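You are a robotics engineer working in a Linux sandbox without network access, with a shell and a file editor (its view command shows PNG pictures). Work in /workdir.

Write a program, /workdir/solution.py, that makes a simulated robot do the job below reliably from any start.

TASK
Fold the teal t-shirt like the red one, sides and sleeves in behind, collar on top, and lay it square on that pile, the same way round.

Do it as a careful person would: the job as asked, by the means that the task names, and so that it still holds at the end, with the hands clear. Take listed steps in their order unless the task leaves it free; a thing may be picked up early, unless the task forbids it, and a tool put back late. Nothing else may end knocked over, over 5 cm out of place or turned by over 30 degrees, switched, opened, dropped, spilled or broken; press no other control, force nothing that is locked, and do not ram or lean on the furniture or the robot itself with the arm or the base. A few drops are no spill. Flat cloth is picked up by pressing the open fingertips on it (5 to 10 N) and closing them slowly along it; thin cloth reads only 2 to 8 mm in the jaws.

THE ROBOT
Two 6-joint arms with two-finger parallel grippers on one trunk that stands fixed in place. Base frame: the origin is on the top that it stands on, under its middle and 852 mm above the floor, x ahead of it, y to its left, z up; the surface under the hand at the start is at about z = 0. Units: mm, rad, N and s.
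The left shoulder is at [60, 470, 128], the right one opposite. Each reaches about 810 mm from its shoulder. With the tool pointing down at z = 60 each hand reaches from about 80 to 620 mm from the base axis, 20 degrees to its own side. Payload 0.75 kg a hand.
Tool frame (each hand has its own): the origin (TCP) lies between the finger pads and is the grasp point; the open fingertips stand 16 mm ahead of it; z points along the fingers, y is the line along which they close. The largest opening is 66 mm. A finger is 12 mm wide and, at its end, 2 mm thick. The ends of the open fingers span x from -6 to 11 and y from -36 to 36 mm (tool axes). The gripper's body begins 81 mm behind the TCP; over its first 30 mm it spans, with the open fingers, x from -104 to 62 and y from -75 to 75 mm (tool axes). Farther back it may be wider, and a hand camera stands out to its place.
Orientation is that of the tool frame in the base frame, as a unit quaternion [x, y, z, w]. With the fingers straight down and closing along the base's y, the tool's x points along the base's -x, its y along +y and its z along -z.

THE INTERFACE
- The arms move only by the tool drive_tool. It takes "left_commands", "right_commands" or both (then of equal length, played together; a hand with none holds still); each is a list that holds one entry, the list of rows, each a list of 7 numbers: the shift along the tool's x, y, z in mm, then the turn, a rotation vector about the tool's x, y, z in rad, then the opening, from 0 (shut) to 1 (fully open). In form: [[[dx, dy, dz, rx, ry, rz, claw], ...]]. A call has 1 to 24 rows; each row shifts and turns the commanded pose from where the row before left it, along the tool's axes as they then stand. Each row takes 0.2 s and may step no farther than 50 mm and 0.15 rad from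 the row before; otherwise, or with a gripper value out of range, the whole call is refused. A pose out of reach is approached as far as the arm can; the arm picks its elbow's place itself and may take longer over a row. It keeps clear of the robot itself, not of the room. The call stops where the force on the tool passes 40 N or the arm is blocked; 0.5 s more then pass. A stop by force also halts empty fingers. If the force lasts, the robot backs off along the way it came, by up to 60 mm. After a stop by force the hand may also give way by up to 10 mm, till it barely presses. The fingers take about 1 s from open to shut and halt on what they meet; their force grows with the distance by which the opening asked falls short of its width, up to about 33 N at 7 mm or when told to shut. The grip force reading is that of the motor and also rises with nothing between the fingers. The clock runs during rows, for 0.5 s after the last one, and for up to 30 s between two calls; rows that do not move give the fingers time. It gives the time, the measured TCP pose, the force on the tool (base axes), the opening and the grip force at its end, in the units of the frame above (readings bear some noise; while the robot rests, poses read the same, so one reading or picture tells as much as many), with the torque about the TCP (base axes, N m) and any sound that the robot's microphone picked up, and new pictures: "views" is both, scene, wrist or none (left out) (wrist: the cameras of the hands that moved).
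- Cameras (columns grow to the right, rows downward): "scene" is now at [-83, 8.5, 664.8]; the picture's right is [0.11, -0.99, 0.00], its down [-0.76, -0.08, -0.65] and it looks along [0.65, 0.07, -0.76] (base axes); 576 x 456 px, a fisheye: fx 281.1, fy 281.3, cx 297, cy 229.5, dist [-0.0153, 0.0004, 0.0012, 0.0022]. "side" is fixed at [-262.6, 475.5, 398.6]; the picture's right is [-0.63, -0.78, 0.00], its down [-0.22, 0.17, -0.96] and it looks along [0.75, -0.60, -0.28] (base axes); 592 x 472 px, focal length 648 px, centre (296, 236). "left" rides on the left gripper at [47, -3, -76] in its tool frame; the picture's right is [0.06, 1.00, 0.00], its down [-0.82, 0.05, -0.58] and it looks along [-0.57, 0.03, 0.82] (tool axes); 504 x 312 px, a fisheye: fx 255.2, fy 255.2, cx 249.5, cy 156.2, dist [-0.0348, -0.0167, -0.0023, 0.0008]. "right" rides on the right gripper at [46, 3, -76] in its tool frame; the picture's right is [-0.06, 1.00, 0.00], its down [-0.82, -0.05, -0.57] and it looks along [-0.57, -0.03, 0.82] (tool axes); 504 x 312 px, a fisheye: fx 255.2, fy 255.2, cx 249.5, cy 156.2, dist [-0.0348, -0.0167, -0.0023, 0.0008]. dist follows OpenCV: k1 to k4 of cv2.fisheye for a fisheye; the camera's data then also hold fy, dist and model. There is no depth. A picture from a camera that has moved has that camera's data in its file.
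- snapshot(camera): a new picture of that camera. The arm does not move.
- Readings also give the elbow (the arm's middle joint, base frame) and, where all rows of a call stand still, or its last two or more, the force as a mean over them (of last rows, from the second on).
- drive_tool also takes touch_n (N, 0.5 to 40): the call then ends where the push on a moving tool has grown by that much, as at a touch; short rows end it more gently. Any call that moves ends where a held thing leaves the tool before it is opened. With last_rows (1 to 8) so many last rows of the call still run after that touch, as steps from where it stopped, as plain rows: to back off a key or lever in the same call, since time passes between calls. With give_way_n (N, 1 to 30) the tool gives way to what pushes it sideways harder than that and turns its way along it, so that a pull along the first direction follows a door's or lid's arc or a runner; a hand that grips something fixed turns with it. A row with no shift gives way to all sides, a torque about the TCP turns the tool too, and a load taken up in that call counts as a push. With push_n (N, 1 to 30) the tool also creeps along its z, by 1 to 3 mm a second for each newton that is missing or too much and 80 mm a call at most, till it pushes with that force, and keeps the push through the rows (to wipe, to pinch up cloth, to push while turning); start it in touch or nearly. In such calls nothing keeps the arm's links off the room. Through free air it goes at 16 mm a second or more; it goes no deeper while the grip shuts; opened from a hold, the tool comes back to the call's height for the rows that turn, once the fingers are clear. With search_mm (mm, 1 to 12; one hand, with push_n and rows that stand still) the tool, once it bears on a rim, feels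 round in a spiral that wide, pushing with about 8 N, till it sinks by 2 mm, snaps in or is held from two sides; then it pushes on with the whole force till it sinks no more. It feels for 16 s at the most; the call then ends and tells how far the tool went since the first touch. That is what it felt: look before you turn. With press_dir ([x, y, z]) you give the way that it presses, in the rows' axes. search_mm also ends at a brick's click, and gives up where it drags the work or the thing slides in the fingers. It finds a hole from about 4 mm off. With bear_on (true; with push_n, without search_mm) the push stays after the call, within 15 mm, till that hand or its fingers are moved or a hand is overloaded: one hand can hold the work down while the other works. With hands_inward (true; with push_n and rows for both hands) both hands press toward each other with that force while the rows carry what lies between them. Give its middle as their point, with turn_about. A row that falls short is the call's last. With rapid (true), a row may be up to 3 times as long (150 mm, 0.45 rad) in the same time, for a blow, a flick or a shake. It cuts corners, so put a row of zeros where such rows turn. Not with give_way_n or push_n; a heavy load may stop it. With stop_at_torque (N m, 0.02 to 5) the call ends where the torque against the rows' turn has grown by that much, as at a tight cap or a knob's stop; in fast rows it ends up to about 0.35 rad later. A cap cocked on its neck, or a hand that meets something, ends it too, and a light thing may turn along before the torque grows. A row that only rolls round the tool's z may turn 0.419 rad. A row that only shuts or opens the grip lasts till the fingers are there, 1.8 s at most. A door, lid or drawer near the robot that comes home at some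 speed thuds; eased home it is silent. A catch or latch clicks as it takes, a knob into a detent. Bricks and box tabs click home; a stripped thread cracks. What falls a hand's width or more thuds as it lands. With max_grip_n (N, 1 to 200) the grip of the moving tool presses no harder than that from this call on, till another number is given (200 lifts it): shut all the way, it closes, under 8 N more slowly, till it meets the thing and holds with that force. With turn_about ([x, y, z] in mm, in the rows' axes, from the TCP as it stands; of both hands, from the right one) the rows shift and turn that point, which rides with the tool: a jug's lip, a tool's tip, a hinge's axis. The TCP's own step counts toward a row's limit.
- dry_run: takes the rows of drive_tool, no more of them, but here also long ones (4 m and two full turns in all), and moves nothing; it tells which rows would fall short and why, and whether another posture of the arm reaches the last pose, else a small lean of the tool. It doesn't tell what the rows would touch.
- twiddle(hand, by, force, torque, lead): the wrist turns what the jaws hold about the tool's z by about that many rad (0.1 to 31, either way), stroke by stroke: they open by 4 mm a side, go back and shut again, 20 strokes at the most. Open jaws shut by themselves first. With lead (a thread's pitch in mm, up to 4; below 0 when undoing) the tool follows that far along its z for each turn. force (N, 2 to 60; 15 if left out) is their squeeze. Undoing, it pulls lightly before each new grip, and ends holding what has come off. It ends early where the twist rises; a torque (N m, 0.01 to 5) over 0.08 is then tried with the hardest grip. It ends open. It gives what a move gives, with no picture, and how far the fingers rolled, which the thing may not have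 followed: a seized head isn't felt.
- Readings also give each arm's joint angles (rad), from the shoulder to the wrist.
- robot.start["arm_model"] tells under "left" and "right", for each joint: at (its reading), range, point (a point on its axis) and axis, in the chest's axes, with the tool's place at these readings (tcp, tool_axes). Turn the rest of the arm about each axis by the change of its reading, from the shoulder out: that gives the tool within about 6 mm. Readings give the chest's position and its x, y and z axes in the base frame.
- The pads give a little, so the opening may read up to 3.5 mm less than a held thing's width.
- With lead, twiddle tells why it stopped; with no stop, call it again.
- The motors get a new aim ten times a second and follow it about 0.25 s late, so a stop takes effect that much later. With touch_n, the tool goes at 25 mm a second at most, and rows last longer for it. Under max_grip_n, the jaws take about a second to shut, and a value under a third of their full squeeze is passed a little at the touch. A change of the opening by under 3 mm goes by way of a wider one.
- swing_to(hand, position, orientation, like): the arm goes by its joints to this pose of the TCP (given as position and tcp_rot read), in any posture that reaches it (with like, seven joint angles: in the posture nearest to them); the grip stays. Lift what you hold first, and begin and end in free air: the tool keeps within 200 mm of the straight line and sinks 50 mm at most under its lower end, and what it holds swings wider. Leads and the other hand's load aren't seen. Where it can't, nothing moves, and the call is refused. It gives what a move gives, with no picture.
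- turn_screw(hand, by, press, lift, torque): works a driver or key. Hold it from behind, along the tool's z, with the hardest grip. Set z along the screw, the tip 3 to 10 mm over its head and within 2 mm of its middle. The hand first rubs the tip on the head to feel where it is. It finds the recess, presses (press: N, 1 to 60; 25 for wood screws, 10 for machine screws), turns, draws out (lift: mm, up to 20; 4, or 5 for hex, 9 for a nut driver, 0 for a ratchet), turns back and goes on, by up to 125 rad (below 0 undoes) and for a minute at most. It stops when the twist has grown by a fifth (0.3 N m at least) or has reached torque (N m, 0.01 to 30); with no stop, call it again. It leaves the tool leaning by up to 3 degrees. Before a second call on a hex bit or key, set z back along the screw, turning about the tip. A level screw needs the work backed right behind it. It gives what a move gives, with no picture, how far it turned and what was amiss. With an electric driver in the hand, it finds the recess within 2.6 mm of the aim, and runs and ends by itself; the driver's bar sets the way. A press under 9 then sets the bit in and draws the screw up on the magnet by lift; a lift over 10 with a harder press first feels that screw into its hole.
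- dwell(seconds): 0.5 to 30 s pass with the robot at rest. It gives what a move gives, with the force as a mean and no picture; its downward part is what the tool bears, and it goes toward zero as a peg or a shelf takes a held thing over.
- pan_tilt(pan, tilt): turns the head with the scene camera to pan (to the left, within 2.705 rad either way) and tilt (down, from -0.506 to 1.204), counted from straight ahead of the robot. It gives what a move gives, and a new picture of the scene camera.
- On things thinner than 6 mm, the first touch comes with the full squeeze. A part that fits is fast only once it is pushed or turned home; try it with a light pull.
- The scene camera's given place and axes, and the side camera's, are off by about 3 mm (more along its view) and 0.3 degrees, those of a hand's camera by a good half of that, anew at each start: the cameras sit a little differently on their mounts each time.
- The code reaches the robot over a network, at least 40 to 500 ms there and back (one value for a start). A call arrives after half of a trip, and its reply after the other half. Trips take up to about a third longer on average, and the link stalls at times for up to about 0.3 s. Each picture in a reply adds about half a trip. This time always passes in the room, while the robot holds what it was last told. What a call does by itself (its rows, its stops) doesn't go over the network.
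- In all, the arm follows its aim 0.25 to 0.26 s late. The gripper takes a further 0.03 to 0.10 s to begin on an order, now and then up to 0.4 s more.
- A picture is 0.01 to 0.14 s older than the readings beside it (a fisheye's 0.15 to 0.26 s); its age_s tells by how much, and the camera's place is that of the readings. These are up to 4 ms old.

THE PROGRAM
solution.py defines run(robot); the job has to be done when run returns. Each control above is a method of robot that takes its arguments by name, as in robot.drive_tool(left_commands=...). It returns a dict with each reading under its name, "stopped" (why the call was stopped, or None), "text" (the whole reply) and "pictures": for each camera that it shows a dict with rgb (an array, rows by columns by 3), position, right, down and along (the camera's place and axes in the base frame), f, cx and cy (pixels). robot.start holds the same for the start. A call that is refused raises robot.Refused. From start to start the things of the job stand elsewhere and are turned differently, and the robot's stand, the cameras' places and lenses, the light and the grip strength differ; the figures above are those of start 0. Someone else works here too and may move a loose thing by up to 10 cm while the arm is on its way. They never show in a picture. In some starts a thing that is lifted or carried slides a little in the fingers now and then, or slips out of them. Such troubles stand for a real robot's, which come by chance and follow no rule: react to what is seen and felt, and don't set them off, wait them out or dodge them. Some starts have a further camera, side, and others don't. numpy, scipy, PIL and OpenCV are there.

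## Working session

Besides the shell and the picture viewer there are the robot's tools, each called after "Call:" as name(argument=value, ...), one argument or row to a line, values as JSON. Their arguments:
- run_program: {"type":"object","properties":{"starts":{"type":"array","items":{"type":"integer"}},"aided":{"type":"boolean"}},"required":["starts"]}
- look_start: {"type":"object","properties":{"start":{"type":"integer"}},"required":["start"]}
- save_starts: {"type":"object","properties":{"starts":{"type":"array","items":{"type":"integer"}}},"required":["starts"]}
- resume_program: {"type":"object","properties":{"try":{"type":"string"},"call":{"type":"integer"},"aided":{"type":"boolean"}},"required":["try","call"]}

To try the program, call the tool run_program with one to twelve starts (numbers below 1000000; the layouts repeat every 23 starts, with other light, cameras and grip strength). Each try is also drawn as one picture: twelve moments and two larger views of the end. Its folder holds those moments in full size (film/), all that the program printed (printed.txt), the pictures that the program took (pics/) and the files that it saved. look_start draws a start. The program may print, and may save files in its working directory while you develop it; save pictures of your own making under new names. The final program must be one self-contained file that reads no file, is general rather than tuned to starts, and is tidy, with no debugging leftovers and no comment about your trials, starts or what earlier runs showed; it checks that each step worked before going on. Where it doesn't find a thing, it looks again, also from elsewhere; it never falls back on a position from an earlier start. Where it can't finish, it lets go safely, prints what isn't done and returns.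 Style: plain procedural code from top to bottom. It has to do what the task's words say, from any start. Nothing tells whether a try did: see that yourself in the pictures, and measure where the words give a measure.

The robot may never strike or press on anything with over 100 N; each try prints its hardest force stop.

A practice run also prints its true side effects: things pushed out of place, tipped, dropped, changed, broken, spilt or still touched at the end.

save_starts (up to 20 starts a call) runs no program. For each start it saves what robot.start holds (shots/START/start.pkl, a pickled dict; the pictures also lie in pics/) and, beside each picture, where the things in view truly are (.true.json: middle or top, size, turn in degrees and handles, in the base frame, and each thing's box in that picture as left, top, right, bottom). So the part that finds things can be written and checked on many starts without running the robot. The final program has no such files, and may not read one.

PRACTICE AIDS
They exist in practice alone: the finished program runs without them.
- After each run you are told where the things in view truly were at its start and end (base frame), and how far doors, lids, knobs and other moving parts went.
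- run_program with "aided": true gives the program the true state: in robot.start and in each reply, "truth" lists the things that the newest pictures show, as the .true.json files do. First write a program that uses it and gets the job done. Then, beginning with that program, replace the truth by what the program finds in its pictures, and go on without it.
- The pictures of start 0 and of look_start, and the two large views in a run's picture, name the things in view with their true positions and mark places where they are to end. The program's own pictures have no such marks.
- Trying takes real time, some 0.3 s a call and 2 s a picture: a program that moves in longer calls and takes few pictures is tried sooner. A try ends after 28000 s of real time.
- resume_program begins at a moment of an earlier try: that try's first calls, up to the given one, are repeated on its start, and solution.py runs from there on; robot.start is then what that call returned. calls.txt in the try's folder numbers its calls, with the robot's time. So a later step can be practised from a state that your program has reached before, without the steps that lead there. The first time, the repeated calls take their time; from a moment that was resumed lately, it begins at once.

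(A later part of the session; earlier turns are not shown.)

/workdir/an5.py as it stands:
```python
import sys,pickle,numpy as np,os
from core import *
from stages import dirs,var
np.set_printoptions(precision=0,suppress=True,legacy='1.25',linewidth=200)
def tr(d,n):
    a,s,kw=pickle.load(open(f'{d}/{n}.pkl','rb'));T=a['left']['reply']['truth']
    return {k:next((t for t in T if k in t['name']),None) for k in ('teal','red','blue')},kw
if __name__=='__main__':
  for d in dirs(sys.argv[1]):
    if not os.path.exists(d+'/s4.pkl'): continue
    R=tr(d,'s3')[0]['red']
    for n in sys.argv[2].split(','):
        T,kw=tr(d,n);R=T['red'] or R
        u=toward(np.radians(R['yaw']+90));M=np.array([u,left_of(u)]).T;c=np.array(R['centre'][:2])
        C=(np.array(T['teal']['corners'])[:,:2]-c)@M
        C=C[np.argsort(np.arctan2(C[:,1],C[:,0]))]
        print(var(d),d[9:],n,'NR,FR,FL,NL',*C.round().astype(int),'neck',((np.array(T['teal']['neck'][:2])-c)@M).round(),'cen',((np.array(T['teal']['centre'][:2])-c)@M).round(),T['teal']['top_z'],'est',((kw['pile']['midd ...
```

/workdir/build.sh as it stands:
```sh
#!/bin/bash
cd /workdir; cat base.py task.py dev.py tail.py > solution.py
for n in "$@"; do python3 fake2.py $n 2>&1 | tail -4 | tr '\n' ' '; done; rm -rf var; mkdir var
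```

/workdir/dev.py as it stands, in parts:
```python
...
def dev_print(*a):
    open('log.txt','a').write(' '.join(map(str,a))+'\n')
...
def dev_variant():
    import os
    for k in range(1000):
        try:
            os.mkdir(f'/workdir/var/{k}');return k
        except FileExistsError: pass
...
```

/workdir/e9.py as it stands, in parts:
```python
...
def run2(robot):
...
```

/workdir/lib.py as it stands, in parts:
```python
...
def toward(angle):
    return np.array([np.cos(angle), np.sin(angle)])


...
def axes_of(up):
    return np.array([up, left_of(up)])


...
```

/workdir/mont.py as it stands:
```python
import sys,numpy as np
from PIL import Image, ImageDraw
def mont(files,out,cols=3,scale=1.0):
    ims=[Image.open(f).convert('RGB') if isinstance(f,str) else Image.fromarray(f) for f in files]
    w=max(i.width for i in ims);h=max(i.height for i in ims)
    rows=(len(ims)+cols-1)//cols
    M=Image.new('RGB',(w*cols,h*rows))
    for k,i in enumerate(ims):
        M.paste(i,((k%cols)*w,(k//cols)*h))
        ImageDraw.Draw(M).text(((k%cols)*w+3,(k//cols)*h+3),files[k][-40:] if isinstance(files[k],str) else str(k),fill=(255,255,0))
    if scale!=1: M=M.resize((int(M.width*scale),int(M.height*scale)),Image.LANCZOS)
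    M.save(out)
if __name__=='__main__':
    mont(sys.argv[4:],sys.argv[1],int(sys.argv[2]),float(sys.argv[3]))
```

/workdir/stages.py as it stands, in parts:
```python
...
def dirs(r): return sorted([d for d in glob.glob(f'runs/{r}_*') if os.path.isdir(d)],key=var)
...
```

Call:
run_program(
  starts=[276,277,278,279,280,281,282,283,284,285,286,287],
)

```text
start 276: the program ran to its end; ended at 191 s after 73 calls; force stops 0; side effects: none; picture: runs/025_start276/film.png
truly, at the start (base frame, mm): teal t-shirt middle [343.0, 68.0, 2.0], its own corners (two of the hem, then the upper outer ends) [[157.0, -106.0, 2.0], [122.0, 193.0, 3.0], [416.0, 308.0, 3.0], [470.0, -149.0, 3.0]], the middle of its top edge [522.0, 89.0, 2.0], 100% lying open; folded red t-shirt middle [209.0, -267.0, 30.0], turned -91.0 degrees; folded blue t-shirt middle [215.0, -274.0, 10.0], turned -93.0 degrees
truly, at the end (base frame, mm): teal t-shirt middle [212.0, -267.0, 53.0], its own corners (two of the hem, then the upper outer ends) [[300.0, -242.0, 48.0], [300.0, -300.0, 51.0], [172.0, -289.0, 54.0], [219.0, -277.0, 46.0]], the middle of its top edge [311.0, -271.0, 44.0], 28% lying open; folded red t-shirt middle [209.0, -267.0, 30.0], turned -91.0 degrees; folded blue t-shirt middle [215.0, -274.0, 10.0], turned -93.0 degrees
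Done: the teal shirt lies folded on the pile.

start 277: the program ran to its end; ended at 186 s after 66 calls; force stops 0; side effects: none; picture: runs/025_start277/film.png
truly, at the start (base frame, mm): teal t-shirt middle [338.0, 113.0, 2.0], its own corners (two of the hem, then the upper outer ends) [[99.0, 26.0, 2.0], [185.0, 315.0, 3.0], [501.0, 305.0, 3.0], [370.0, -137.0, 3.0]], the middle of its top edge [511.0, 62.0, 2.0], 100% lying open; folded red t-shirt middle [156.0, -251.0, 30.0], turned -86.0 degrees; folded blue t-shirt middle [163.0, -256.0, 10.0], turned -88.0 degrees
truly, at the end (base frame, mm): teal t-shirt middle [151.0, -259.0, 53.0], its own corners (two of the hem, then the upper outer ends) [[244.0, -216.0, 54.0], [242.0, -284.0, 51.0], [136.0, -271.0, 54.0], [187.0, -280.0, 57.0]], the middle of its top edge [246.0, -257.0, 48.0], 28% lying open; folded red t-shirt middle [156.0, -251.0, 30.0], turned -86.0 degrees; folded blue t-shirt middle [163.0, -256.0, 10.0], turned -88.0 degrees
Done: the teal shirt lies folded on the pile.

start 278: the program ran to its end; ended at 227 s after 73 calls; force stops 0; side effects: none; picture: runs/025_start278/film.png
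truly, at the start (base frame, mm): teal t-shirt middle [367.0, 126.0, 2.0], its own corners (two of the hem, then the upper outer ends) [[187.0, -54.0, 2.0], [141.0, 244.0, 3.0], [432.0, 369.0, 3.0], [502.0, -87.0, 3.0]], the middle of its top edge [545.0, 153.0, 2.0], 100% lying open; folded red t-shirt middle [270.0, -354.0, 30.0], turned -82.0 degrees; folded blue t-shirt middle [277.0, -356.0, 10.0], turned -85.0 degrees
truly, at the end (base frame, mm): teal t-shirt middle [264.0, -354.0, 52.0], its own corners (two of the hem, then the upper outer ends) [[350.0, -308.0, 51.0], [361.0, -368.0, 54.0], [251.0, -350.0, 47.0], [291.0, -380.0, 57.0]], the middle of its top edge [357.0, -339.0, 49.0], 28% lying open; folded red t-shirt middle [270.0, -354.0, 30.0], turned -82.0 degrees; folded blue t-shirt middle [277.0, -356.0, 10.0], turned -85.0 degrees
Done: the teal shirt lies folded on the pile.

start 279: the program ran to its end; ended at 205 s after 72 calls; force stops 0; side effects: none; picture: runs/025_start279/film.png
truly, at the start (base frame, mm): teal t-shirt middle [319.0, 105.0, 2.0], its own corners (two of the hem, then the upper outer ends) [[100.0, -25.0, 2.0], [130.0, 275.0, 3.0], [442.0, 324.0, 3.0], [397.0, -135.0, 3.0]], the middle of its top edge [498.0, 87.0, 2.0], 100% lying open; folded red t-shirt middle [286.0, -288.0, 30.0], turned -113.0 degrees; folded blue t-shirt middle [285.0, -297.0, 10.0], turned -116.0 degrees
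truly, at the end (base frame, mm): teal t-shirt middle [288.0, -287.0, 53.0], its own corners (two of the hem, then the upper outer ends) [[390.0, -293.0, 51.0], [363.0, -355.0, 51.0], [264.0, -280.0, 47.0], [300.0, -292.0, 48.0]], the middle of its top edge [374.0, -322.0, 48.0], 29% lying open; folded red t-shirt middle [286.0, -288.0, 30.0], turned -113.0 degrees; folded blue t-shirt middle [285.0, -297.0, 10.0], turned -116.0 degrees
Done: the teal shirt lies folded on the pile.

start 280: the program ran to its end; ended at 213 s after 73 calls; force stops 0; side effects: none; picture: runs/025_start280/film.png
truly, at the start (base frame, mm): teal t-shirt middle [270.0, 17.0, 2.0], its own corners (two of the hem, then the upper outer ends) [[61.0, -128.0, 2.0], [69.0, 173.0, 3.0], [377.0, 244.0, 3.0], [365.0, -216.0, 3.0]], the middle of its top edge [450.0, 12.0, 2.0], 100% lying open; folded red t-shirt middle [352.0, -395.0, 30.0], turned -54.0 degrees; folded blue t-shirt middle [359.0, -402.0, 10.0], turned -56.0 degrees
truly, at the end (base frame, mm): teal t-shirt middle [348.0, -403.0, 52.0], its own corners (two of the hem, then the upper outer ends) [[394.0, -304.0, 51.0], [440.0, -370.0, 51.0], [332.0, -405.0, 45.0], [381.0, -422.0, 55.0]], the middle of its top edge [422.0, -348.0, 48.0], 29% lying open; folded red t-shirt middle [352.0, -395.0, 30.0], turned -54.0 degrees; folded blue t-shirt middle [359.0, -402.0, 10.0], turned -56.0 degrees
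Done: the teal shirt lies folded on the pile.

start 281: the program ran to its end; ended at 207 s after 65 calls; force stops 0; side effects: none; picture: runs/025_start281/film.png
truly, at the start (base frame, mm): teal t-shirt middle [330.0, 115.0, 2.0], its own corners (two of the hem, then the upper outer ends) [[104.0, -2.0, 2.0], [151.0, 296.0, 3.0], [465.0, 327.0, 3.0], [394.0, -128.0, 3.0]], the middle of its top edge [508.0, 87.0, 2.0], 100% lying open; folded red t-shirt middle [275.0, -298.0, 30.0], turned -56.0 degrees; folded blue t-shirt middle [282.0, -303.0, 10.0], turned -59.0 degrees
truly, at the end (base frame, mm): teal t-shirt middle [278.0, -307.0, 53.0], its own corners (two of the hem, then the upper outer ends) [[336.0, -211.0, 48.0], [373.0, -269.0, 55.0], [257.0, -285.0, 48.0], [283.0, -329.0, 52.0]], the middle of its top edge [356.0, -266.0, 46.0], 29% lying open; folded red t-shirt middle [275.0, -298.0, 30.0], turned -56.0 degrees; folded blue t-shirt middle [282.0, -303.0, 10.0], turned -59.0 degrees
Done: the teal shirt lies folded on the pile.

start 282: the program ran to its end; ended at 201 s after 70 calls; force stops 0; side effects: none; picture: runs/025_start282/film.png
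truly, at the start (base frame, mm): teal t-shirt middle [331.0, 89.0, 2.0], its own corners (two of the hem, then the upper outer ends) [[132.0, -70.0, 2.0], [120.0, 231.0, 3.0], [423.0, 323.0, 3.0], [441.0, -137.0, 3.0]], the middle of its top edge [511.0, 96.0, 2.0], 100% lying open; folded red t-shirt middle [260.0, -328.0, 30.0], turned -54.0 degrees; folded blue t-shirt middle [267.0, -334.0, 10.0], turned -57.0 degrees
truly, at the end (base frame, mm): teal t-shirt middle [259.0, -328.0, 53.0], its own corners (two of the hem, then the upper outer ends) [[320.0, -252.0, 51.0], [351.0, -293.0, 51.0], [244.0, -332.0, 46.0], [289.0, -336.0, 58.0]], the middle of its top edge [330.0, -271.0, 49.0], 28% lying open; folded red t-shirt middle [260.0, -328.0, 30.0], turned -54.0 degrees; folded blue t-shirt middle [267.0, -334.0, 10.0], turned -57.0 degrees
Done: the teal shirt lies folded on the pile.

start 283: the program ran to its end; ended at 214 s after 71 calls; force stops 0; side effects: none; picture: runs/025_start283/film.png
truly, at the start (base frame, mm): teal t-shirt middle [353.0, 40.0, 2.0], its own corners (two of the hem, then the upper outer ends) [[146.0, -108.0, 2.0], [150.0, 193.0, 3.0], [457.0, 269.0, 3.0], [451.0, -192.0, 3.0]], the middle of its top edge [533.0, 38.0, 2.0], 100% lying open; folded red t-shirt middle [290.0, -359.0, 30.0], turned -78.0 degrees; folded blue t-shirt middle [298.0, -361.0, 10.0], turned -81.0 degrees
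truly, at the end (base frame, mm): teal t-shirt middle [286.0, -356.0, 53.0], its own corners (two of the hem, then the upper outer ends) [[366.0, -297.0, 51.0], [385.0, -352.0, 52.0], [278.0, -342.0, 46.0], [296.0, -375.0, 51.0]], the middle of its top edge [372.0, -326.0, 47.0], 28% lying open; folded red t-shirt middle [290.0, -359.0, 30.0], turned -78.0 degrees; folded blue t-shirt middle [298.0, -361.0, 10.0], turned -81.0 degrees
Done: the teal shirt lies folded on the pile.

start 284: the program ran to its end; ended at 199 s after 74 calls; force stops 0; side effects: none; picture: runs/025_start284/film.png
truly, at the start (base frame, mm): teal t-shirt middle [398.0, 98.0, 2.0], its own corners (two of the hem, then the upper outer ends) [[197.0, -58.0, 2.0], [189.0, 243.0, 3.0], [493.0, 331.0, 3.0], [505.0, -129.0, 3.0]], the middle of its top edge [578.0, 103.0, 2.0], 100% lying open; folded red t-shirt middle [158.0, -220.0, 30.0], turned -83.0 degrees; folded blue t-shirt middle [165.0, -222.0, 10.0], turned -85.0 degrees
truly, at the end (base frame, mm): teal t-shirt middle [163.0, -226.0, 53.0], its own corners (two of the hem, then the upper outer ends) [[255.0, -202.0, 55.0], [260.0, -256.0, 51.0], [149.0, -214.0, 46.0], [174.0, -249.0, 51.0]], the middle of its top edge [256.0, -219.0, 51.0], 28% lying open; folded red t-shirt middle [158.0, -220.0, 30.0], turned -83.0 degrees; folded blue t-shirt middle [165.0, -222.0, 10.0], turned -85.0 degrees
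Done: the teal shirt lies folded on the pile.

start 285: the program ran to its end; ended at 187 s after 67 calls; force stops 0; side effects: none; picture: runs/025_start285/film.png
truly, at the start (base frame, mm): teal t-shirt middle [374.0, 56.0, 2.0], its own corners (two of the hem, then the upper outer ends) [[166.0, -91.0, 2.0], [171.0, 210.0, 3.0], [479.0, 285.0, 3.0], [471.0, -176.0, 3.0]], the middle of its top edge [554.0, 53.0, 2.0], 100% lying open; folded red t-shirt middle [229.0, -262.0, 30.0], turned -93.0 degrees; folded blue t-shirt middle [235.0, -269.0, 10.0], turned -96.0 degrees
truly, at the end (base frame, mm): teal t-shirt middle [230.0, -269.0, 53.0], its own corners (two of the hem, then the upper outer ends) [[334.0, -238.0, 52.0], [320.0, -310.0, 51.0], [227.0, -249.0, 46.0], [246.0, -299.0, 53.0]], the middle of its top edge [319.0, -276.0, 47.0], 27% lying open; folded red t-shirt middle [229.0, -262.0, 30.0], turned -93.0 degrees; folded blue t-shirt middle [235.0, -269.0, 10.0], turned -96.0 degrees
Done: the teal shirt lies folded on the pile.

start 286: the program ran to its end; ended at 227 s after 85 calls; force stops 0; side effects: none; picture: runs/025_start286/film.png
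truly, at the start (base frame, mm): teal t-shirt middle [316.0, 115.0, 2.0], its own corners (two of the hem, then the upper outer ends) [[75.0, 36.0, 2.0], [169.0, 322.0, 3.0], [485.0, 301.0, 3.0], [340.0, -136.0, 3.0]], the middle of its top edge [487.0, 58.0, 2.0], 100% lying open; folded red t-shirt middle [151.0, -238.0, 30.0], turned -111.0 degrees; folded blue t-shirt middle [150.0, -247.0, 10.0], turned -114.0 degrees
truly, at the end (base frame, mm): teal t-shirt middle [144.0, -240.0, 54.0], its own corners (two of the hem, then the upper outer ends) [[245.0, -246.0, 55.0], [215.0, -309.0, 53.0], [117.0, -238.0, 46.0], [145.0, -249.0, 52.0]], the middle of its top edge [236.0, -273.0, 47.0], 28% lying open; folded red t-shirt middle [151.0, -238.0, 30.0], turned -111.0 degrees; folded blue t-shirt middle [150.0, -247.0, 10.0], turned -114.0 degrees
Done: the teal shirt lies folded on the pile.

start 287: the program ran to its end; ended at 241 s after 77 calls; force stops 0; side effects: none; picture: runs/025_start287/film.png
truly, at the start (base frame, mm): teal t-shirt middle [347.0, 91.0, 2.0], its own corners (two of the hem, then the upper outer ends) [[180.0, -101.0, 2.0], [114.0, 193.0, 3.0], [395.0, 338.0, 3.0], [496.0, -111.0, 3.0]], the middle of its top edge [522.0, 131.0, 2.0], 100% lying open; folded red t-shirt middle [186.0, -215.0, 30.0], turned -91.0 degrees; folded blue t-shirt middle [192.0, -222.0, 10.0], turned -93.0 degrees
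truly, at the end (base frame, mm): teal t-shirt middle [185.0, -214.0, 52.0], its own corners (two of the hem, then the upper outer ends) [[282.0, -179.0, 52.0], [281.0, -239.0, 52.0], [167.0, -229.0, 50.0], [214.0, -245.0, 58.0]], the middle of its top edge [271.0, -220.0, 47.0], 28% lying open; folded red t-shirt middle [186.0, -215.0, 30.0], turned -91.0 degrees; folded blue t-shirt middle [192.0, -222.0, 10.0], turned -93.0 degrees
Done: the teal shirt lies folded on the pile.
```

```bash
cd /workdir && python3 judge.py 025
```

```text
025_start276 edges far,left,near,right [-10   2 -11  -3] size 177 x 179 turn 1
025_start277 edges far,left,near,right [ -2 -15  -7  15] size 190 x 180 turn 1
025_start278 edges far,left,near,right [-5 -1 -6  2] size 179 x 184 turn 5
025_start279 edges far,left,near,right [  4   9 -23   3] size 176 x 191 turn 2
025_start280 edges far,left,near,right [-5 -1 -3 10] size 181 x 184 turn 5
025_start281 edges far,left,near,right [ -3   1 -14   6] size 181 x 186 turn 1
025_start282 edges far,left,near,right [  0   4 -13 -10] size 182 x 173 turn 2
025_start283 edges far,left,near,right [ -1  19  -7 -16] size 178 x 175 turn 9
025_start284 edges far,left,near,right [  7 -10 -19   8] size 179 x 177 turn -4
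025_start285 edges far,left,near,right [ 10  -8 -25   9] size 177 x 183 turn -3
025_start286 edges far,left,near,right [ -3  -1 -17   9] size 179 x 188 turn 0
025_start287 edges far,left,near,right [ -8   3 -14   1] size 177 x 184 turn 0
{'name': 'folded red t-shirt', 'centre': [186.0, -215.0, 30.0], 'size': [180.0, 199.0, 20.0], 'yaw': -91.0, 'tilt': 0, 'foot_top_z': [20.0, 41.0], 'box': [333, 170, 408, 243]}
```

View /workdir/m1.png

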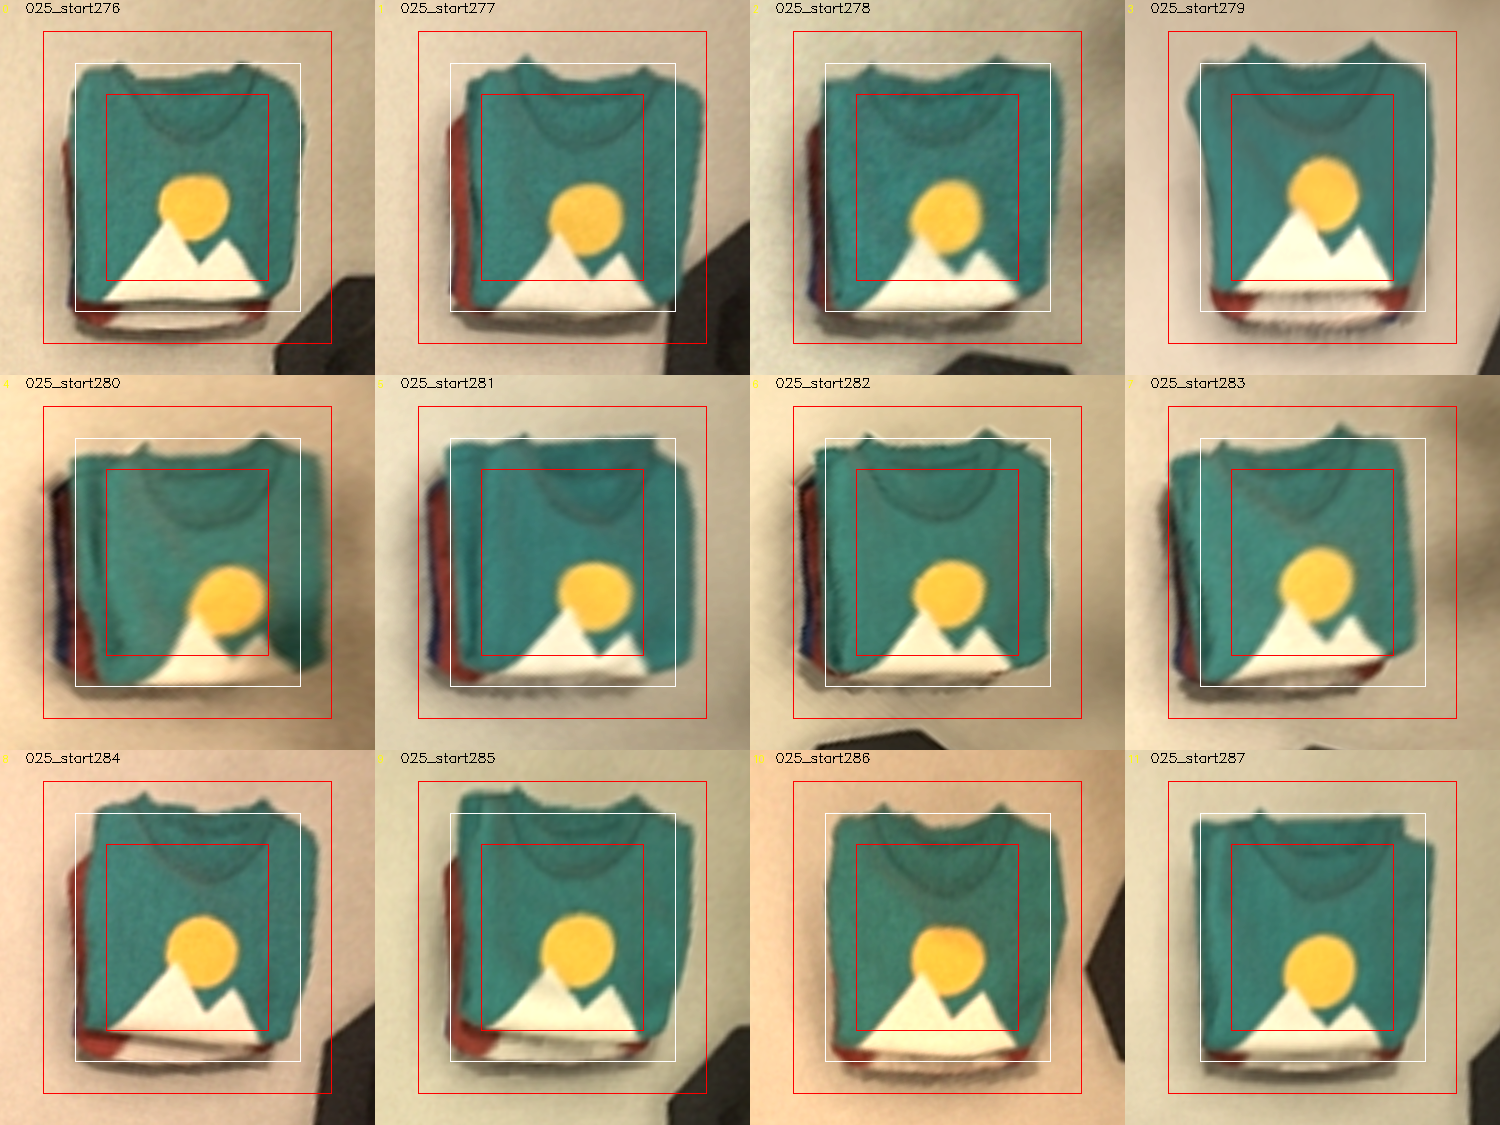

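Call:
run_program(
  starts=[288,289,290,291,292,293,294,295,296,297,298,306],
)

```text
start 288: the program ran to its end; ended at 249 s after 85 calls; force stops 0; side effects: none; picture: runs/026_start288/film.png
truly, at the start (base frame, mm): teal t-shirt middle [260.0, 110.0, 2.0], its own corners (two of the hem, then the upper outer ends) [[76.0, -67.0, 2.0], [37.0, 232.0, 3.0], [330.0, 351.0, 3.0], [390.0, -105.0, 3.0]], the middle of its top edge [438.0, 133.0, 2.0], 100% lying open; folded red t-shirt middle [159.0, -245.0, 30.0], turned -100.0 degrees; folded blue t-shirt middle [162.0, -253.0, 10.0], turned -102.0 degrees
truly, at the end (base frame, mm): teal t-shirt middle [164.0, -254.0, 52.0], its own corners (two of the hem, then the upper outer ends) [[260.0, -246.0, 50.0], [244.0, -307.0, 51.0], [162.0, -244.0, 46.0], [177.0, -273.0, 49.0]], the middle of its top edge [257.0, -277.0, 47.0], 29% lying open; folded red t-shirt middle [159.0, -245.0, 30.0], turned -100.0 degrees; folded blue t-shirt middle [162.0, -253.0, 10.0], turned -102.0 degrees
Done: the teal shirt lies folded on the pile.

start 289: the program ran to its end; ended at 248 s after 90 calls; force stops 1, the hardest at 40 N; side effects: none; picture: runs/026_start289/film.png
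truly, at the start (base frame, mm): teal t-shirt middle [414.0, 93.0, 2.0], its own corners (two of the hem, then the upper outer ends) [[195.0, -37.0, 2.0], [225.0, 263.0, 3.0], [537.0, 312.0, 3.0], [492.0, -147.0, 3.0]], the middle of its top edge [593.0, 75.0, 2.0], 100% lying open; folded red t-shirt middle [169.0, -253.0, 30.0], turned -86.0 degrees; folded blue t-shirt middle [176.0, -259.0, 10.0], turned -89.0 degrees
truly, at the end (base frame, mm): teal t-shirt middle [171.0, -249.0, 53.0], its own corners (two of the hem, then the upper outer ends) [[269.0, -192.0, 53.0], [262.0, -270.0, 51.0], [142.0, -282.0, 55.0], [178.0, -269.0, 57.0]], the middle of its top edge [263.0, -250.0, 49.0], 28% lying open; folded red t-shirt middle [170.0, -254.0, 30.0], turned -86.0 degrees; folded blue t-shirt middle [176.0, -259.0, 10.0], turned -89.0 degrees
Done: the teal shirt lies folded on the pile.

start 290: the program ran to its end; ended at 253 s after 91 calls; force stops 0; side effects: none; picture: runs/026_start290/film.png
truly, at the start (base frame, mm): teal t-shirt middle [309.0, 66.0, 2.0], its own corners (two of the hem, then the upper outer ends) [[118.0, -102.0, 2.0], [91.0, 198.0, 3.0], [389.0, 305.0, 3.0], [430.0, -154.0, 3.0]], the middle of its top edge [488.0, 82.0, 2.0], 100% lying open; folded red t-shirt middle [135.0, -236.0, 30.0], turned -93.0 degrees; folded blue t-shirt middle [140.0, -243.0, 10.0], turned -96.0 degrees
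truly, at the end (base frame, mm): teal t-shirt middle [135.0, -236.0, 53.0], its own corners (two of the hem, then the upper outer ends) [[219.0, -219.0, 50.0], [224.0, -266.0, 51.0], [129.0, -216.0, 46.0], [147.0, -258.0, 51.0]], the middle of its top edge [230.0, -241.0, 48.0], 28% lying open; folded red t-shirt middle [135.0, -236.0, 30.0], turned -93.0 degrees; folded blue t-shirt middle [140.0, -243.0, 10.0], turned -96.0 degrees
Done: the teal shirt lies folded on the pile.

start 291: the program ran to its end; ended at 216 s after 82 calls; force stops 0; side effects: none; picture: runs/026_start291/film.png
truly, at the start (base frame, mm): teal t-shirt middle [388.0, 86.0, 2.0], its own corners (two of the hem, then the upper outer ends) [[209.0, -95.0, 2.0], [162.0, 203.0, 3.0], [452.0, 329.0, 3.0], [523.0, -126.0, 3.0]], the middle of its top edge [566.0, 114.0, 2.0], 100% lying open; folded red t-shirt middle [195.0, -242.0, 30.0], turned -106.0 degrees; folded blue t-shirt middle [196.0, -251.0, 10.0], turned -109.0 degrees
truly, at the end (base frame, mm): teal t-shirt middle [191.0, -239.0, 54.0], its own corners (two of the hem, then the upper outer ends) [[296.0, -234.0, 56.0], [268.0, -303.0, 51.0], [168.0, -237.0, 46.0], [203.0, -247.0, 46.0]], the middle of its top edge [281.0, -260.0, 48.0], 28% lying open; folded red t-shirt middle [195.0, -242.0, 30.0], turned -106.0 degrees; folded blue t-shirt middle [196.0, -251.0, 10.0], turned -109.0 degrees
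Done: the teal shirt lies folded on the pile.

start 292: the program ran to its end; ended at 206 s after 80 calls; force stops 0; side effects: none; picture: runs/026_start292/film.png
truly, at the start (base frame, mm): teal t-shirt middle [405.0, -3.0, 2.0], its own corners (two of the hem, then the upper outer ends) [[199.0, -152.0, 2.0], [201.0, 149.0, 3.0], [508.0, 227.0, 3.0], [504.0, -234.0, 3.0]], the middle of its top edge [585.0, -4.0, 2.0], 100% lying open; folded red t-shirt middle [372.0, -355.0, 30.0], turned -54.0 degrees; folded blue t-shirt middle [378.0, -361.0, 10.0], turned -57.0 degrees
truly, at the end (base frame, mm): teal t-shirt middle [373.0, -351.0, 53.0], its own corners (two of the hem, then the upper outer ends) [[423.0, -265.0, 50.0], [465.0, -319.0, 51.0], [362.0, -347.0, 45.0], [375.0, -359.0, 56.0]], the middle of its top edge [453.0, -300.0, 48.0], 29% lying open; folded red t-shirt middle [372.0, -355.0, 30.0], turned -54.0 degrees; folded blue t-shirt middle [378.0, -361.0, 10.0], turned -57.0 degrees
Done: the teal shirt lies folded on the pile.

start 293: the program ran to its end; ended at 206 s after 76 calls; force stops 0; side effects: none; picture: runs/026_start293/film.png
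truly, at the start (base frame, mm): teal t-shirt middle [321.0, 111.0, 2.0], its own corners (two of the hem, then the upper outer ends) [[91.0, 2.0, 2.0], [148.0, 298.0, 3.0], [464.0, 318.0, 3.0], [376.0, -134.0, 3.0]], the middle of its top edge [498.0, 77.0, 2.0], 100% lying open; folded red t-shirt middle [359.0, -322.0, 30.0], turned -71.0 degrees; folded blue t-shirt middle [367.0, -322.0, 10.0], turned -73.0 degrees
truly, at the end (base frame, mm): teal t-shirt middle [359.0, -319.0, 53.0], its own corners (two of the hem, then the upper outer ends) [[435.0, -252.0, 52.0], [454.0, -311.0, 50.0], [350.0, -333.0, 58.0], [387.0, -329.0, 58.0]], the middle of its top edge [445.0, -289.0, 49.0], 28% lying open; folded red t-shirt middle [359.0, -322.0, 30.0], turned -71.0 degrees; folded blue t-shirt middle [367.0, -322.0, 10.0], turned -73.0 degrees
Done: the teal shirt lies folded on the pile.

start 294: the program ran to its end; ended at 237 s after 70 calls; force stops 0; side effects: none; picture: runs/026_start294/film.png
truly, at the start (base frame, mm): teal t-shirt middle [341.0, 74.0, 2.0], its own corners (two of the hem, then the upper outer ends) [[124.0, -60.0, 2.0], [149.0, 240.0, 3.0], [460.0, 295.0, 3.0], [423.0, -164.0, 3.0]], the middle of its top edge [520.0, 59.0, 2.0], 100% lying open; folded red t-shirt middle [256.0, -281.0, 30.0], turned -80.0 degrees; folded blue t-shirt middle [264.0, -283.0, 10.0], turned -83.0 degrees
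truly, at the end (base frame, mm): teal t-shirt middle [252.0, -284.0, 54.0], its own corners (two of the hem, then the upper outer ends) [[336.0, -240.0, 55.0], [344.0, -300.0, 50.0], [230.0, -308.0, 56.0], [275.0, -301.0, 58.0]], the middle of its top edge [346.0, -268.0, 47.0], 27% lying open; folded red t-shirt middle [256.0, -281.0, 30.0], turned -80.0 degrees; folded blue t-shirt middle [264.0, -283.0, 10.0], turned -83.0 degrees
Done: the teal shirt lies folded on the pile.

start 295: the program ran to its end; ended at 207 s after 72 calls; force stops 0; side effects: none; picture: runs/026_start295/film.png
truly, at the start (base frame, mm): teal t-shirt middle [346.0, 108.0, 2.0], its own corners (two of the hem, then the upper outer ends) [[125.0, -19.0, 2.0], [159.0, 281.0, 3.0], [472.0, 326.0, 3.0], [421.0, -132.0, 3.0]], the middle of its top edge [525.0, 89.0, 2.0], 100% lying open; folded red t-shirt middle [204.0, -285.0, 30.0], turned -112.0 degrees; folded blue t-shirt middle [203.0, -294.0, 10.0], turned -115.0 degrees
truly, at the end (base frame, mm): teal t-shirt middle [208.0, -293.0, 53.0], its own corners (two of the hem, then the upper outer ends) [[305.0, -302.0, 51.0], [278.0, -365.0, 51.0], [176.0, -299.0, 46.0], [208.0, -293.0, 46.0]], the middle of its top edge [290.0, -331.0, 48.0], 29% lying open; folded red t-shirt middle [204.0, -285.0, 30.0], turned -112.0 degrees; folded blue t-shirt middle [203.0, -294.0, 10.0], turned -115.0 degrees
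Done: the teal shirt lies folded on the pile.

start 296: the program ran to its end; ended at 205 s after 74 calls; force stops 0; side effects: none; picture: runs/026_start296/film.png
truly, at the start (base frame, mm): teal t-shirt middle [282.0, 57.0, 2.0], its own corners (two of the hem, then the upper outer ends) [[95.0, -117.0, 2.0], [61.0, 183.0, 3.0], [356.0, 297.0, 3.0], [409.0, -161.0, 3.0]], the middle of its top edge [461.0, 77.0, 2.0], 100% lying open; folded red t-shirt middle [272.0, -400.0, 30.0], turned -101.0 degrees; folded blue t-shirt middle [275.0, -408.0, 10.0], turned -103.0 degrees
truly, at the end (base frame, mm): teal t-shirt middle [268.0, -406.0, 53.0], its own corners (two of the hem, then the upper outer ends) [[365.0, -397.0, 51.0], [353.0, -462.0, 50.0], [241.0, -400.0, 46.0], [251.0, -387.0, 51.0]], the middle of its top edge [358.0, -425.0, 49.0], 29% lying open; folded red t-shirt middle [272.0, -400.0, 30.0], turned -101.0 degrees; folded blue t-shirt middle [275.0, -408.0, 10.0], turned -103.0 degrees
Done: the teal shirt lies folded on the pile.

start 297: the program ran to its end; ended at 245 s after 86 calls; force stops 0; side effects: none; picture: runs/026_start297/film.png
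truly, at the start (base frame, mm): teal t-shirt middle [281.0, 56.0, 2.0], its own corners (two of the hem, then the upper outer ends) [[76.0, -94.0, 2.0], [76.0, 207.0, 3.0], [382.0, 286.0, 3.0], [382.0, -174.0, 3.0]], the middle of its top edge [461.0, 56.0, 2.0], 100% lying open; folded red t-shirt middle [118.0, -238.0, 30.0], turned -99.0 degrees; folded blue t-shirt middle [122.0, -245.0, 10.0], turned -102.0 degrees
truly, at the end (base frame, mm): teal t-shirt middle [124.0, -242.0, 52.0], its own corners (two of the hem, then the upper outer ends) [[222.0, -226.0, 49.0], [200.0, -295.0, 50.0], [123.0, -229.0, 45.0], [148.0, -273.0, 51.0]], the middle of its top edge [220.0, -259.0, 47.0], 29% lying open; folded red t-shirt middle [118.0, -238.0, 30.0], turned -99.0 degrees; folded blue t-shirt middle [122.0, -245.0, 10.0], turned -102.0 degrees
Done: the teal shirt lies folded on the pile.

start 298: the program ran to its end; ended at 205 s after 68 calls; force stops 0; side effects: none; picture: runs/026_start298/film.png
truly, at the start (base frame, mm): teal t-shirt middle [353.0, 91.0, 2.0], its own corners (two of the hem, then the upper outer ends) [[145.0, -56.0, 2.0], [151.0, 245.0, 3.0], [458.0, 319.0, 3.0], [450.0, -141.0, 3.0]], the middle of its top edge [533.0, 87.0, 2.0], 100% lying open; folded red t-shirt middle [253.0, -286.0, 30.0], turned -60.0 degrees; folded blue t-shirt middle [260.0, -289.0, 10.0], turned -63.0 degrees
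truly, at the end (base frame, mm): teal t-shirt middle [249.0, -293.0, 52.0], its own corners (two of the hem, then the upper outer ends) [[315.0, -217.0, 52.0], [346.0, -270.0, 51.0], [235.0, -278.0, 46.0], [285.0, -308.0, 53.0]], the middle of its top edge [325.0, -243.0, 47.0], 28% lying open; folded red t-shirt middle [253.0, -286.0, 30.0], turned -60.0 degrees; folded blue t-shirt middle [260.0, -289.0, 10.0], turned -63.0 degrees
Done: the teal shirt lies folded on the pile.

start 306: the program ran to its end; ended at 215 s after 72 calls; force stops 0; side effects: none; picture: runs/026_start306/film.png
truly, at the start (base frame, mm): teal t-shirt middle [353.0, 40.0, 2.0], its own corners (two of the hem, then the upper outer ends) [[146.0, -108.0, 2.0], [150.0, 193.0, 3.0], [457.0, 269.0, 3.0], [451.0, -192.0, 3.0]], the middle of its top edge [533.0, 38.0, 2.0], 100% lying open; folded red t-shirt middle [290.0, -359.0, 30.0], turned -78.0 degrees; folded blue t-shirt middle [298.0, -361.0, 10.0], turned -81.0 degrees
truly, at the end (base frame, mm): teal t-shirt middle [294.0, -365.0, 53.0], its own corners (two of the hem, then the upper outer ends) [[388.0, -319.0, 55.0], [396.0, -389.0, 51.0], [282.0, -343.0, 47.0], [315.0, -388.0, 51.0]], the middle of its top edge [385.0, -357.0, 47.0], 28% lying open; folded red t-shirt middle [290.0, -359.0, 30.0], turned -78.0 degrees; folded blue t-shirt middle [298.0, -361.0, 10.0], turned -81.0 degrees
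Done: the teal shirt lies folded on the pile.
```

```bash
cd /workdir && python3 judge.py 026
```

```text
026_start288 edges far,left,near,right [  8 -10 -19  15] size 184 x 185 turn -4
026_start289 edges far,left,near,right [ -2   4 -14   4] size 176 x 190 turn -4
026_start290 edges far,left,near,right [ -3   4 -19 -12] size 175 x 172 turn 1
026_start291 edges far,left,near,right [ -6  13 -16  -6] size 175 x 186 turn 2
026_start292 edges far,left,near,right [  0  10 -21 -11] size 176 x 178 turn 1
026_start293 edges far,left,near,right [-7  8 -8 -4] size 181 x 184 turn 6
026_start294 edges far,left,near,right [  3  -9 -23   5] size 179 x 176 turn 1
026_start295 edges far,left,near,right [  2   8 -25   2] size 174 x 189 turn -3
026_start296 edges far,left,near,right [  1   1 -21   7] size 176 x 187 turn 4
026_start297 edges far,left,near,right [  7  -3 -23   4] size 182 x 180 turn 0
026_start298 edges far,left,near,right [-11  -6  -3   0] size 182 x 172 turn 2
026_start306 edges far,left,near,right [ 13  -7 -27  10] size 178 x 178 turn -4
{'name': 'folded red t-shirt', 'centre': [290.0, -359.0, 30.0], 'size': [180.0, 199.0, 20.0], 'yaw': -78.0, 'tilt': 0, 'foot_top_z': [20.0, 41.0], 'box': [355, 127, 431, 194]}
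```

View /workdir/m1.png

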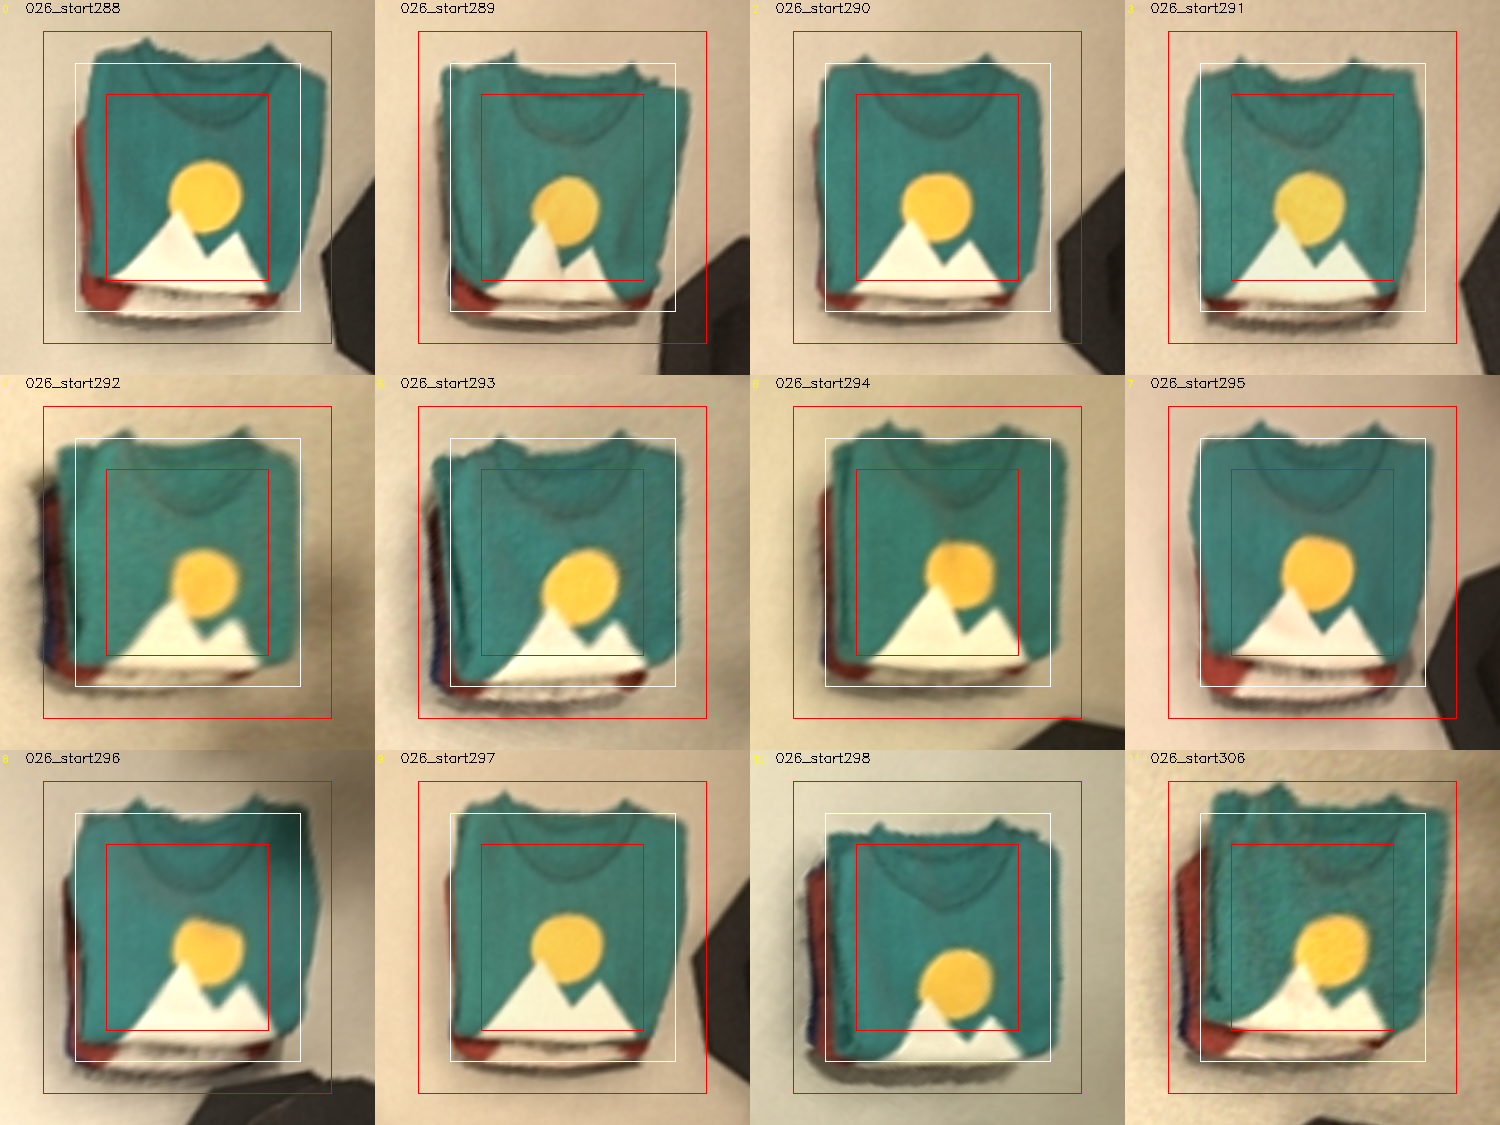

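```bash
cd /workdir && tail -32 runs/026_start289/calls.txt | tr '\n' ';'; python3 - <<'E'
import cv2,numpy as np,glob,sys,json
from PIL import Image
from mont import mont
ims=[]
for r in ['026_start289']:
    F=sorted(glob.glob(f'runs/{r}/pics/*scene.png'));print(len(F))
    for f in F[-20:]:
        im=np.array(Image.open(f).convert('RGB'))
        im=cv2.resize(im[110:335,170:470],None,fx=1,fy=1,interpolation=cv2.INTER_CUBIC)
        im=np.clip((im/255.)**.7*270,0,255).astype(np.uint8);cv2.putText(im,f[-13:-10],(260,12),0,.45,(0,0,0));ims.append(im)
mont(ims,'m1.png',5)
E
cat > an13.py <<'E'
import sys,os,numpy as np
from lib import *
from stages import dirs
from an5 import tr
A=[]
for d in dirs('013')+dirs('015'):
    if not os.path.exists(d+'/s4.pkl'): continue
    T,_=tr(d,'s4');T3,_=tr(d,'s3');R=T3['red'];M=axes_of(toward(np.radians(R['yaw']+90))).T;t=T['teal']
    f=lambda p:(np.array(p)[...,:2]-R['centre'][:2])@M
    C=f(t['corners']);C=C[np.argsort(np.arctan2(C[:,1],C[:,0]))]
    A.append(np.r_[f(t['centre']),f(t['neck']),C.ravel()])
A=np.array(A);np.set_printoptions(precision=0,suppress=True);print(len(A),'centre neck NR FR FL NL');print(np.median(A,0).reshape(-1,2).tolist());print(A.std(0))
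E
python3 an13.py | sed -E 's/([0-9]+)\.[0-9]+/\1/g'
```

```text
59 163.1 s drive_tool;60 168.1 s drive_tool;61 171.3 s drive_tool;62 174.4 s drive_tool;63 176.1 s drive_tool;64 177.9 s drive_tool;65 179.0 s drive_tool;66 180.2 s drive_tool;67 186.0 s drive_tool;68 188.1 s drive_tool;69 192.3 s drive_tool;70 196.9 s drive_tool;71 198.6 s drive_tool;72 200.3 s drive_tool;73 201.4 s drive_tool;74 204.1 s drive_tool;75 205.3 s drive_tool;76 210.9 s drive_tool;77 213.1 s drive_tool;78 216.2 s drive_tool;79 220.6 s drive_tool;80 222.0 s drive_tool;81 225.4 s drive_tool;82 227.0 s drive_tool;83 228.7 s drive_tool;84 230.0 s drive_tool;85 232.6 s drive_tool;86 233.8 s drive_tool;87 236.2 s drive_tool;88 243.6 s drive_tool;89 246.4 s drive_tool;90 247.8 s drive_tool;24
24 centre neck NR FR FL NL
[[-3, 0], [90, 0], [-80, -82], [91, -84], [85, 95], [-88, 81]]
[ 4.  5.  5. 10.  4.  5.  5.  9.  9. 11.  7.  7.]
```

View /workdir/m1.png

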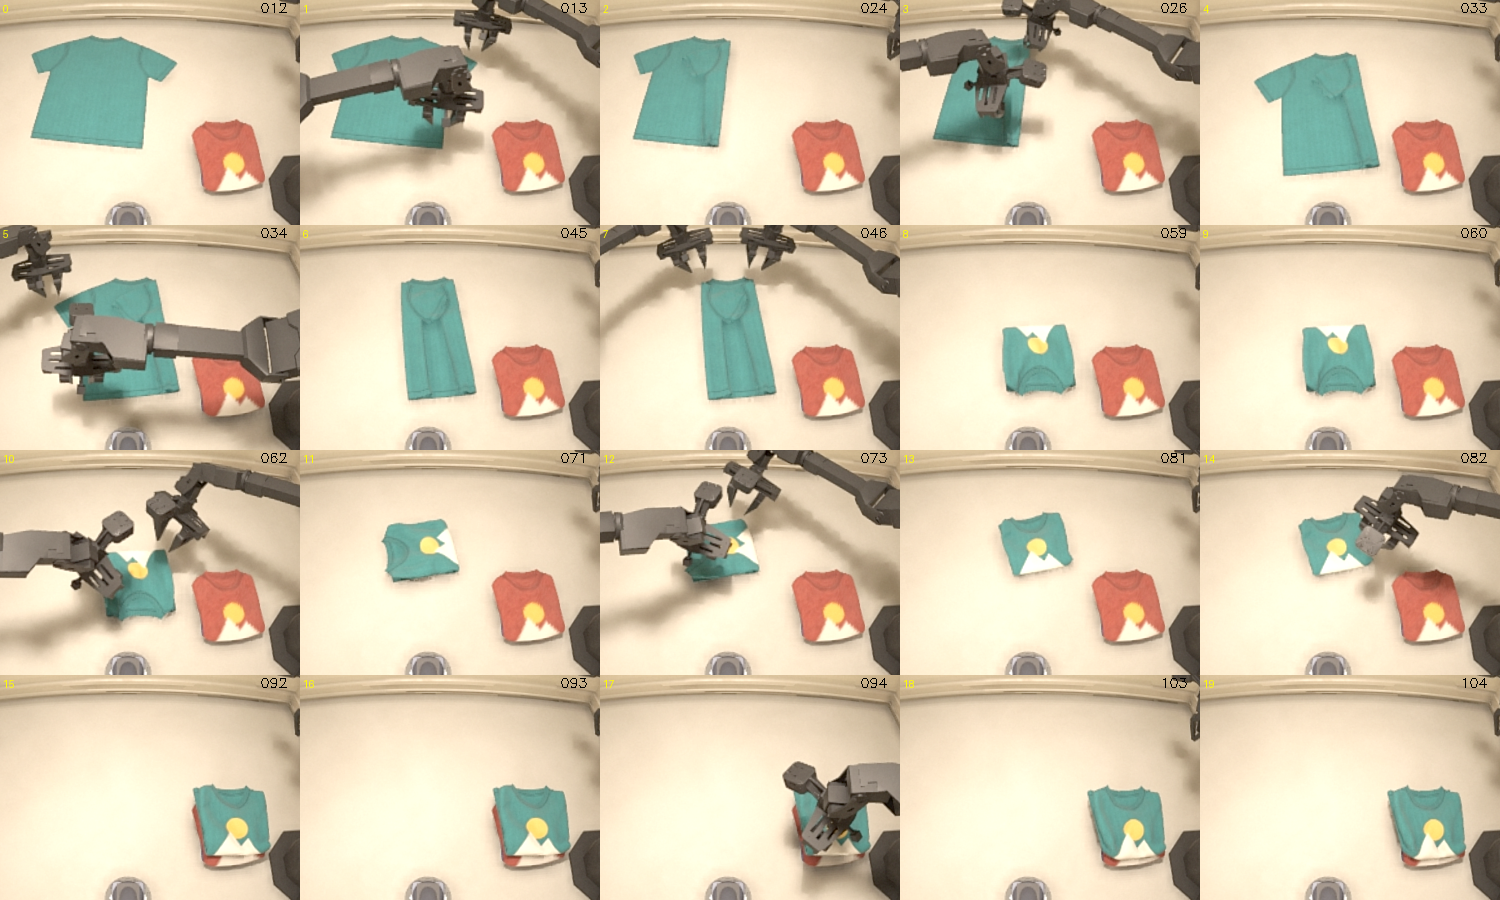

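```bash
cd /workdir && cat > tail.py <<'E'

V={};run2=run
def run(robot):
    dev_print('VAR',dev_variant()%12,V)
    try: run2(robot)
    except Exception as e:
        import traceback;dev_print(traceback.format_exc());print(repr(e)[:80])
E
./build.sh; sed -n 36,56p runs/026_start289/calls.txt | tr '\n' ';'
```

```text
36 104.9 s drive_tool;37 109.4 s drive_tool;38 113.5 s drive_tool;39 115.3 s drive_tool;40 117.1 s drive_tool;41 118.3 s drive_tool;42 119.5 s drive_tool;43 121.0 s drive_tool;44 123.4 s drive_tool;45 124.6 s drive_tool;46 130.4 s drive_tool;47 133.5 s drive_tool;48 136.3 s drive_tool;49 141.4 s drive_tool;50 142.9 s drive_tool;51 146.0 s drive_tool;52 148.4 s drive_tool;53 150.1 s drive_tool;54 151.8 s drive_tool;55 153.0 s drive_tool;56 154.2 s drive_tool;
```

Call:
run_program(
  starts=[289],
  aided=true,
)

```text
start 289: the program ran to its end; ended at 220 s after 78 calls; force stops 0; side effects: none; picture: runs/027_start289/film.png
truly, at the start (base frame, mm): teal t-shirt middle [414.0, 93.0, 2.0], its own corners (two of the hem, then the upper outer ends) [[195.0, -37.0, 2.0], [225.0, 263.0, 3.0], [537.0, 312.0, 3.0], [492.0, -147.0, 3.0]], the middle of its top edge [593.0, 75.0, 2.0], 100% lying open; folded red t-shirt middle [169.0, -253.0, 30.0], turned -86.0 degrees; folded blue t-shirt middle [176.0, -259.0, 10.0], turned -89.0 degrees
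truly, at the end (base frame, mm): teal t-shirt middle [170.0, -254.0, 53.0], its own corners (two of the hem, then the upper outer ends) [[256.0, -203.0, 51.0], [261.0, -274.0, 51.0], [140.0, -271.0, 53.0], [201.0, -284.0, 63.0]], the middle of its top edge [266.0, -251.0, 49.0], 28% lying open; folded red t-shirt middle [169.0, -253.0, 30.0], turned -86.0 degrees; folded blue t-shirt middle [176.0, -259.0, 10.0], turned -89.0 degrees
Done: the teal shirt lies folded on the pile.
```

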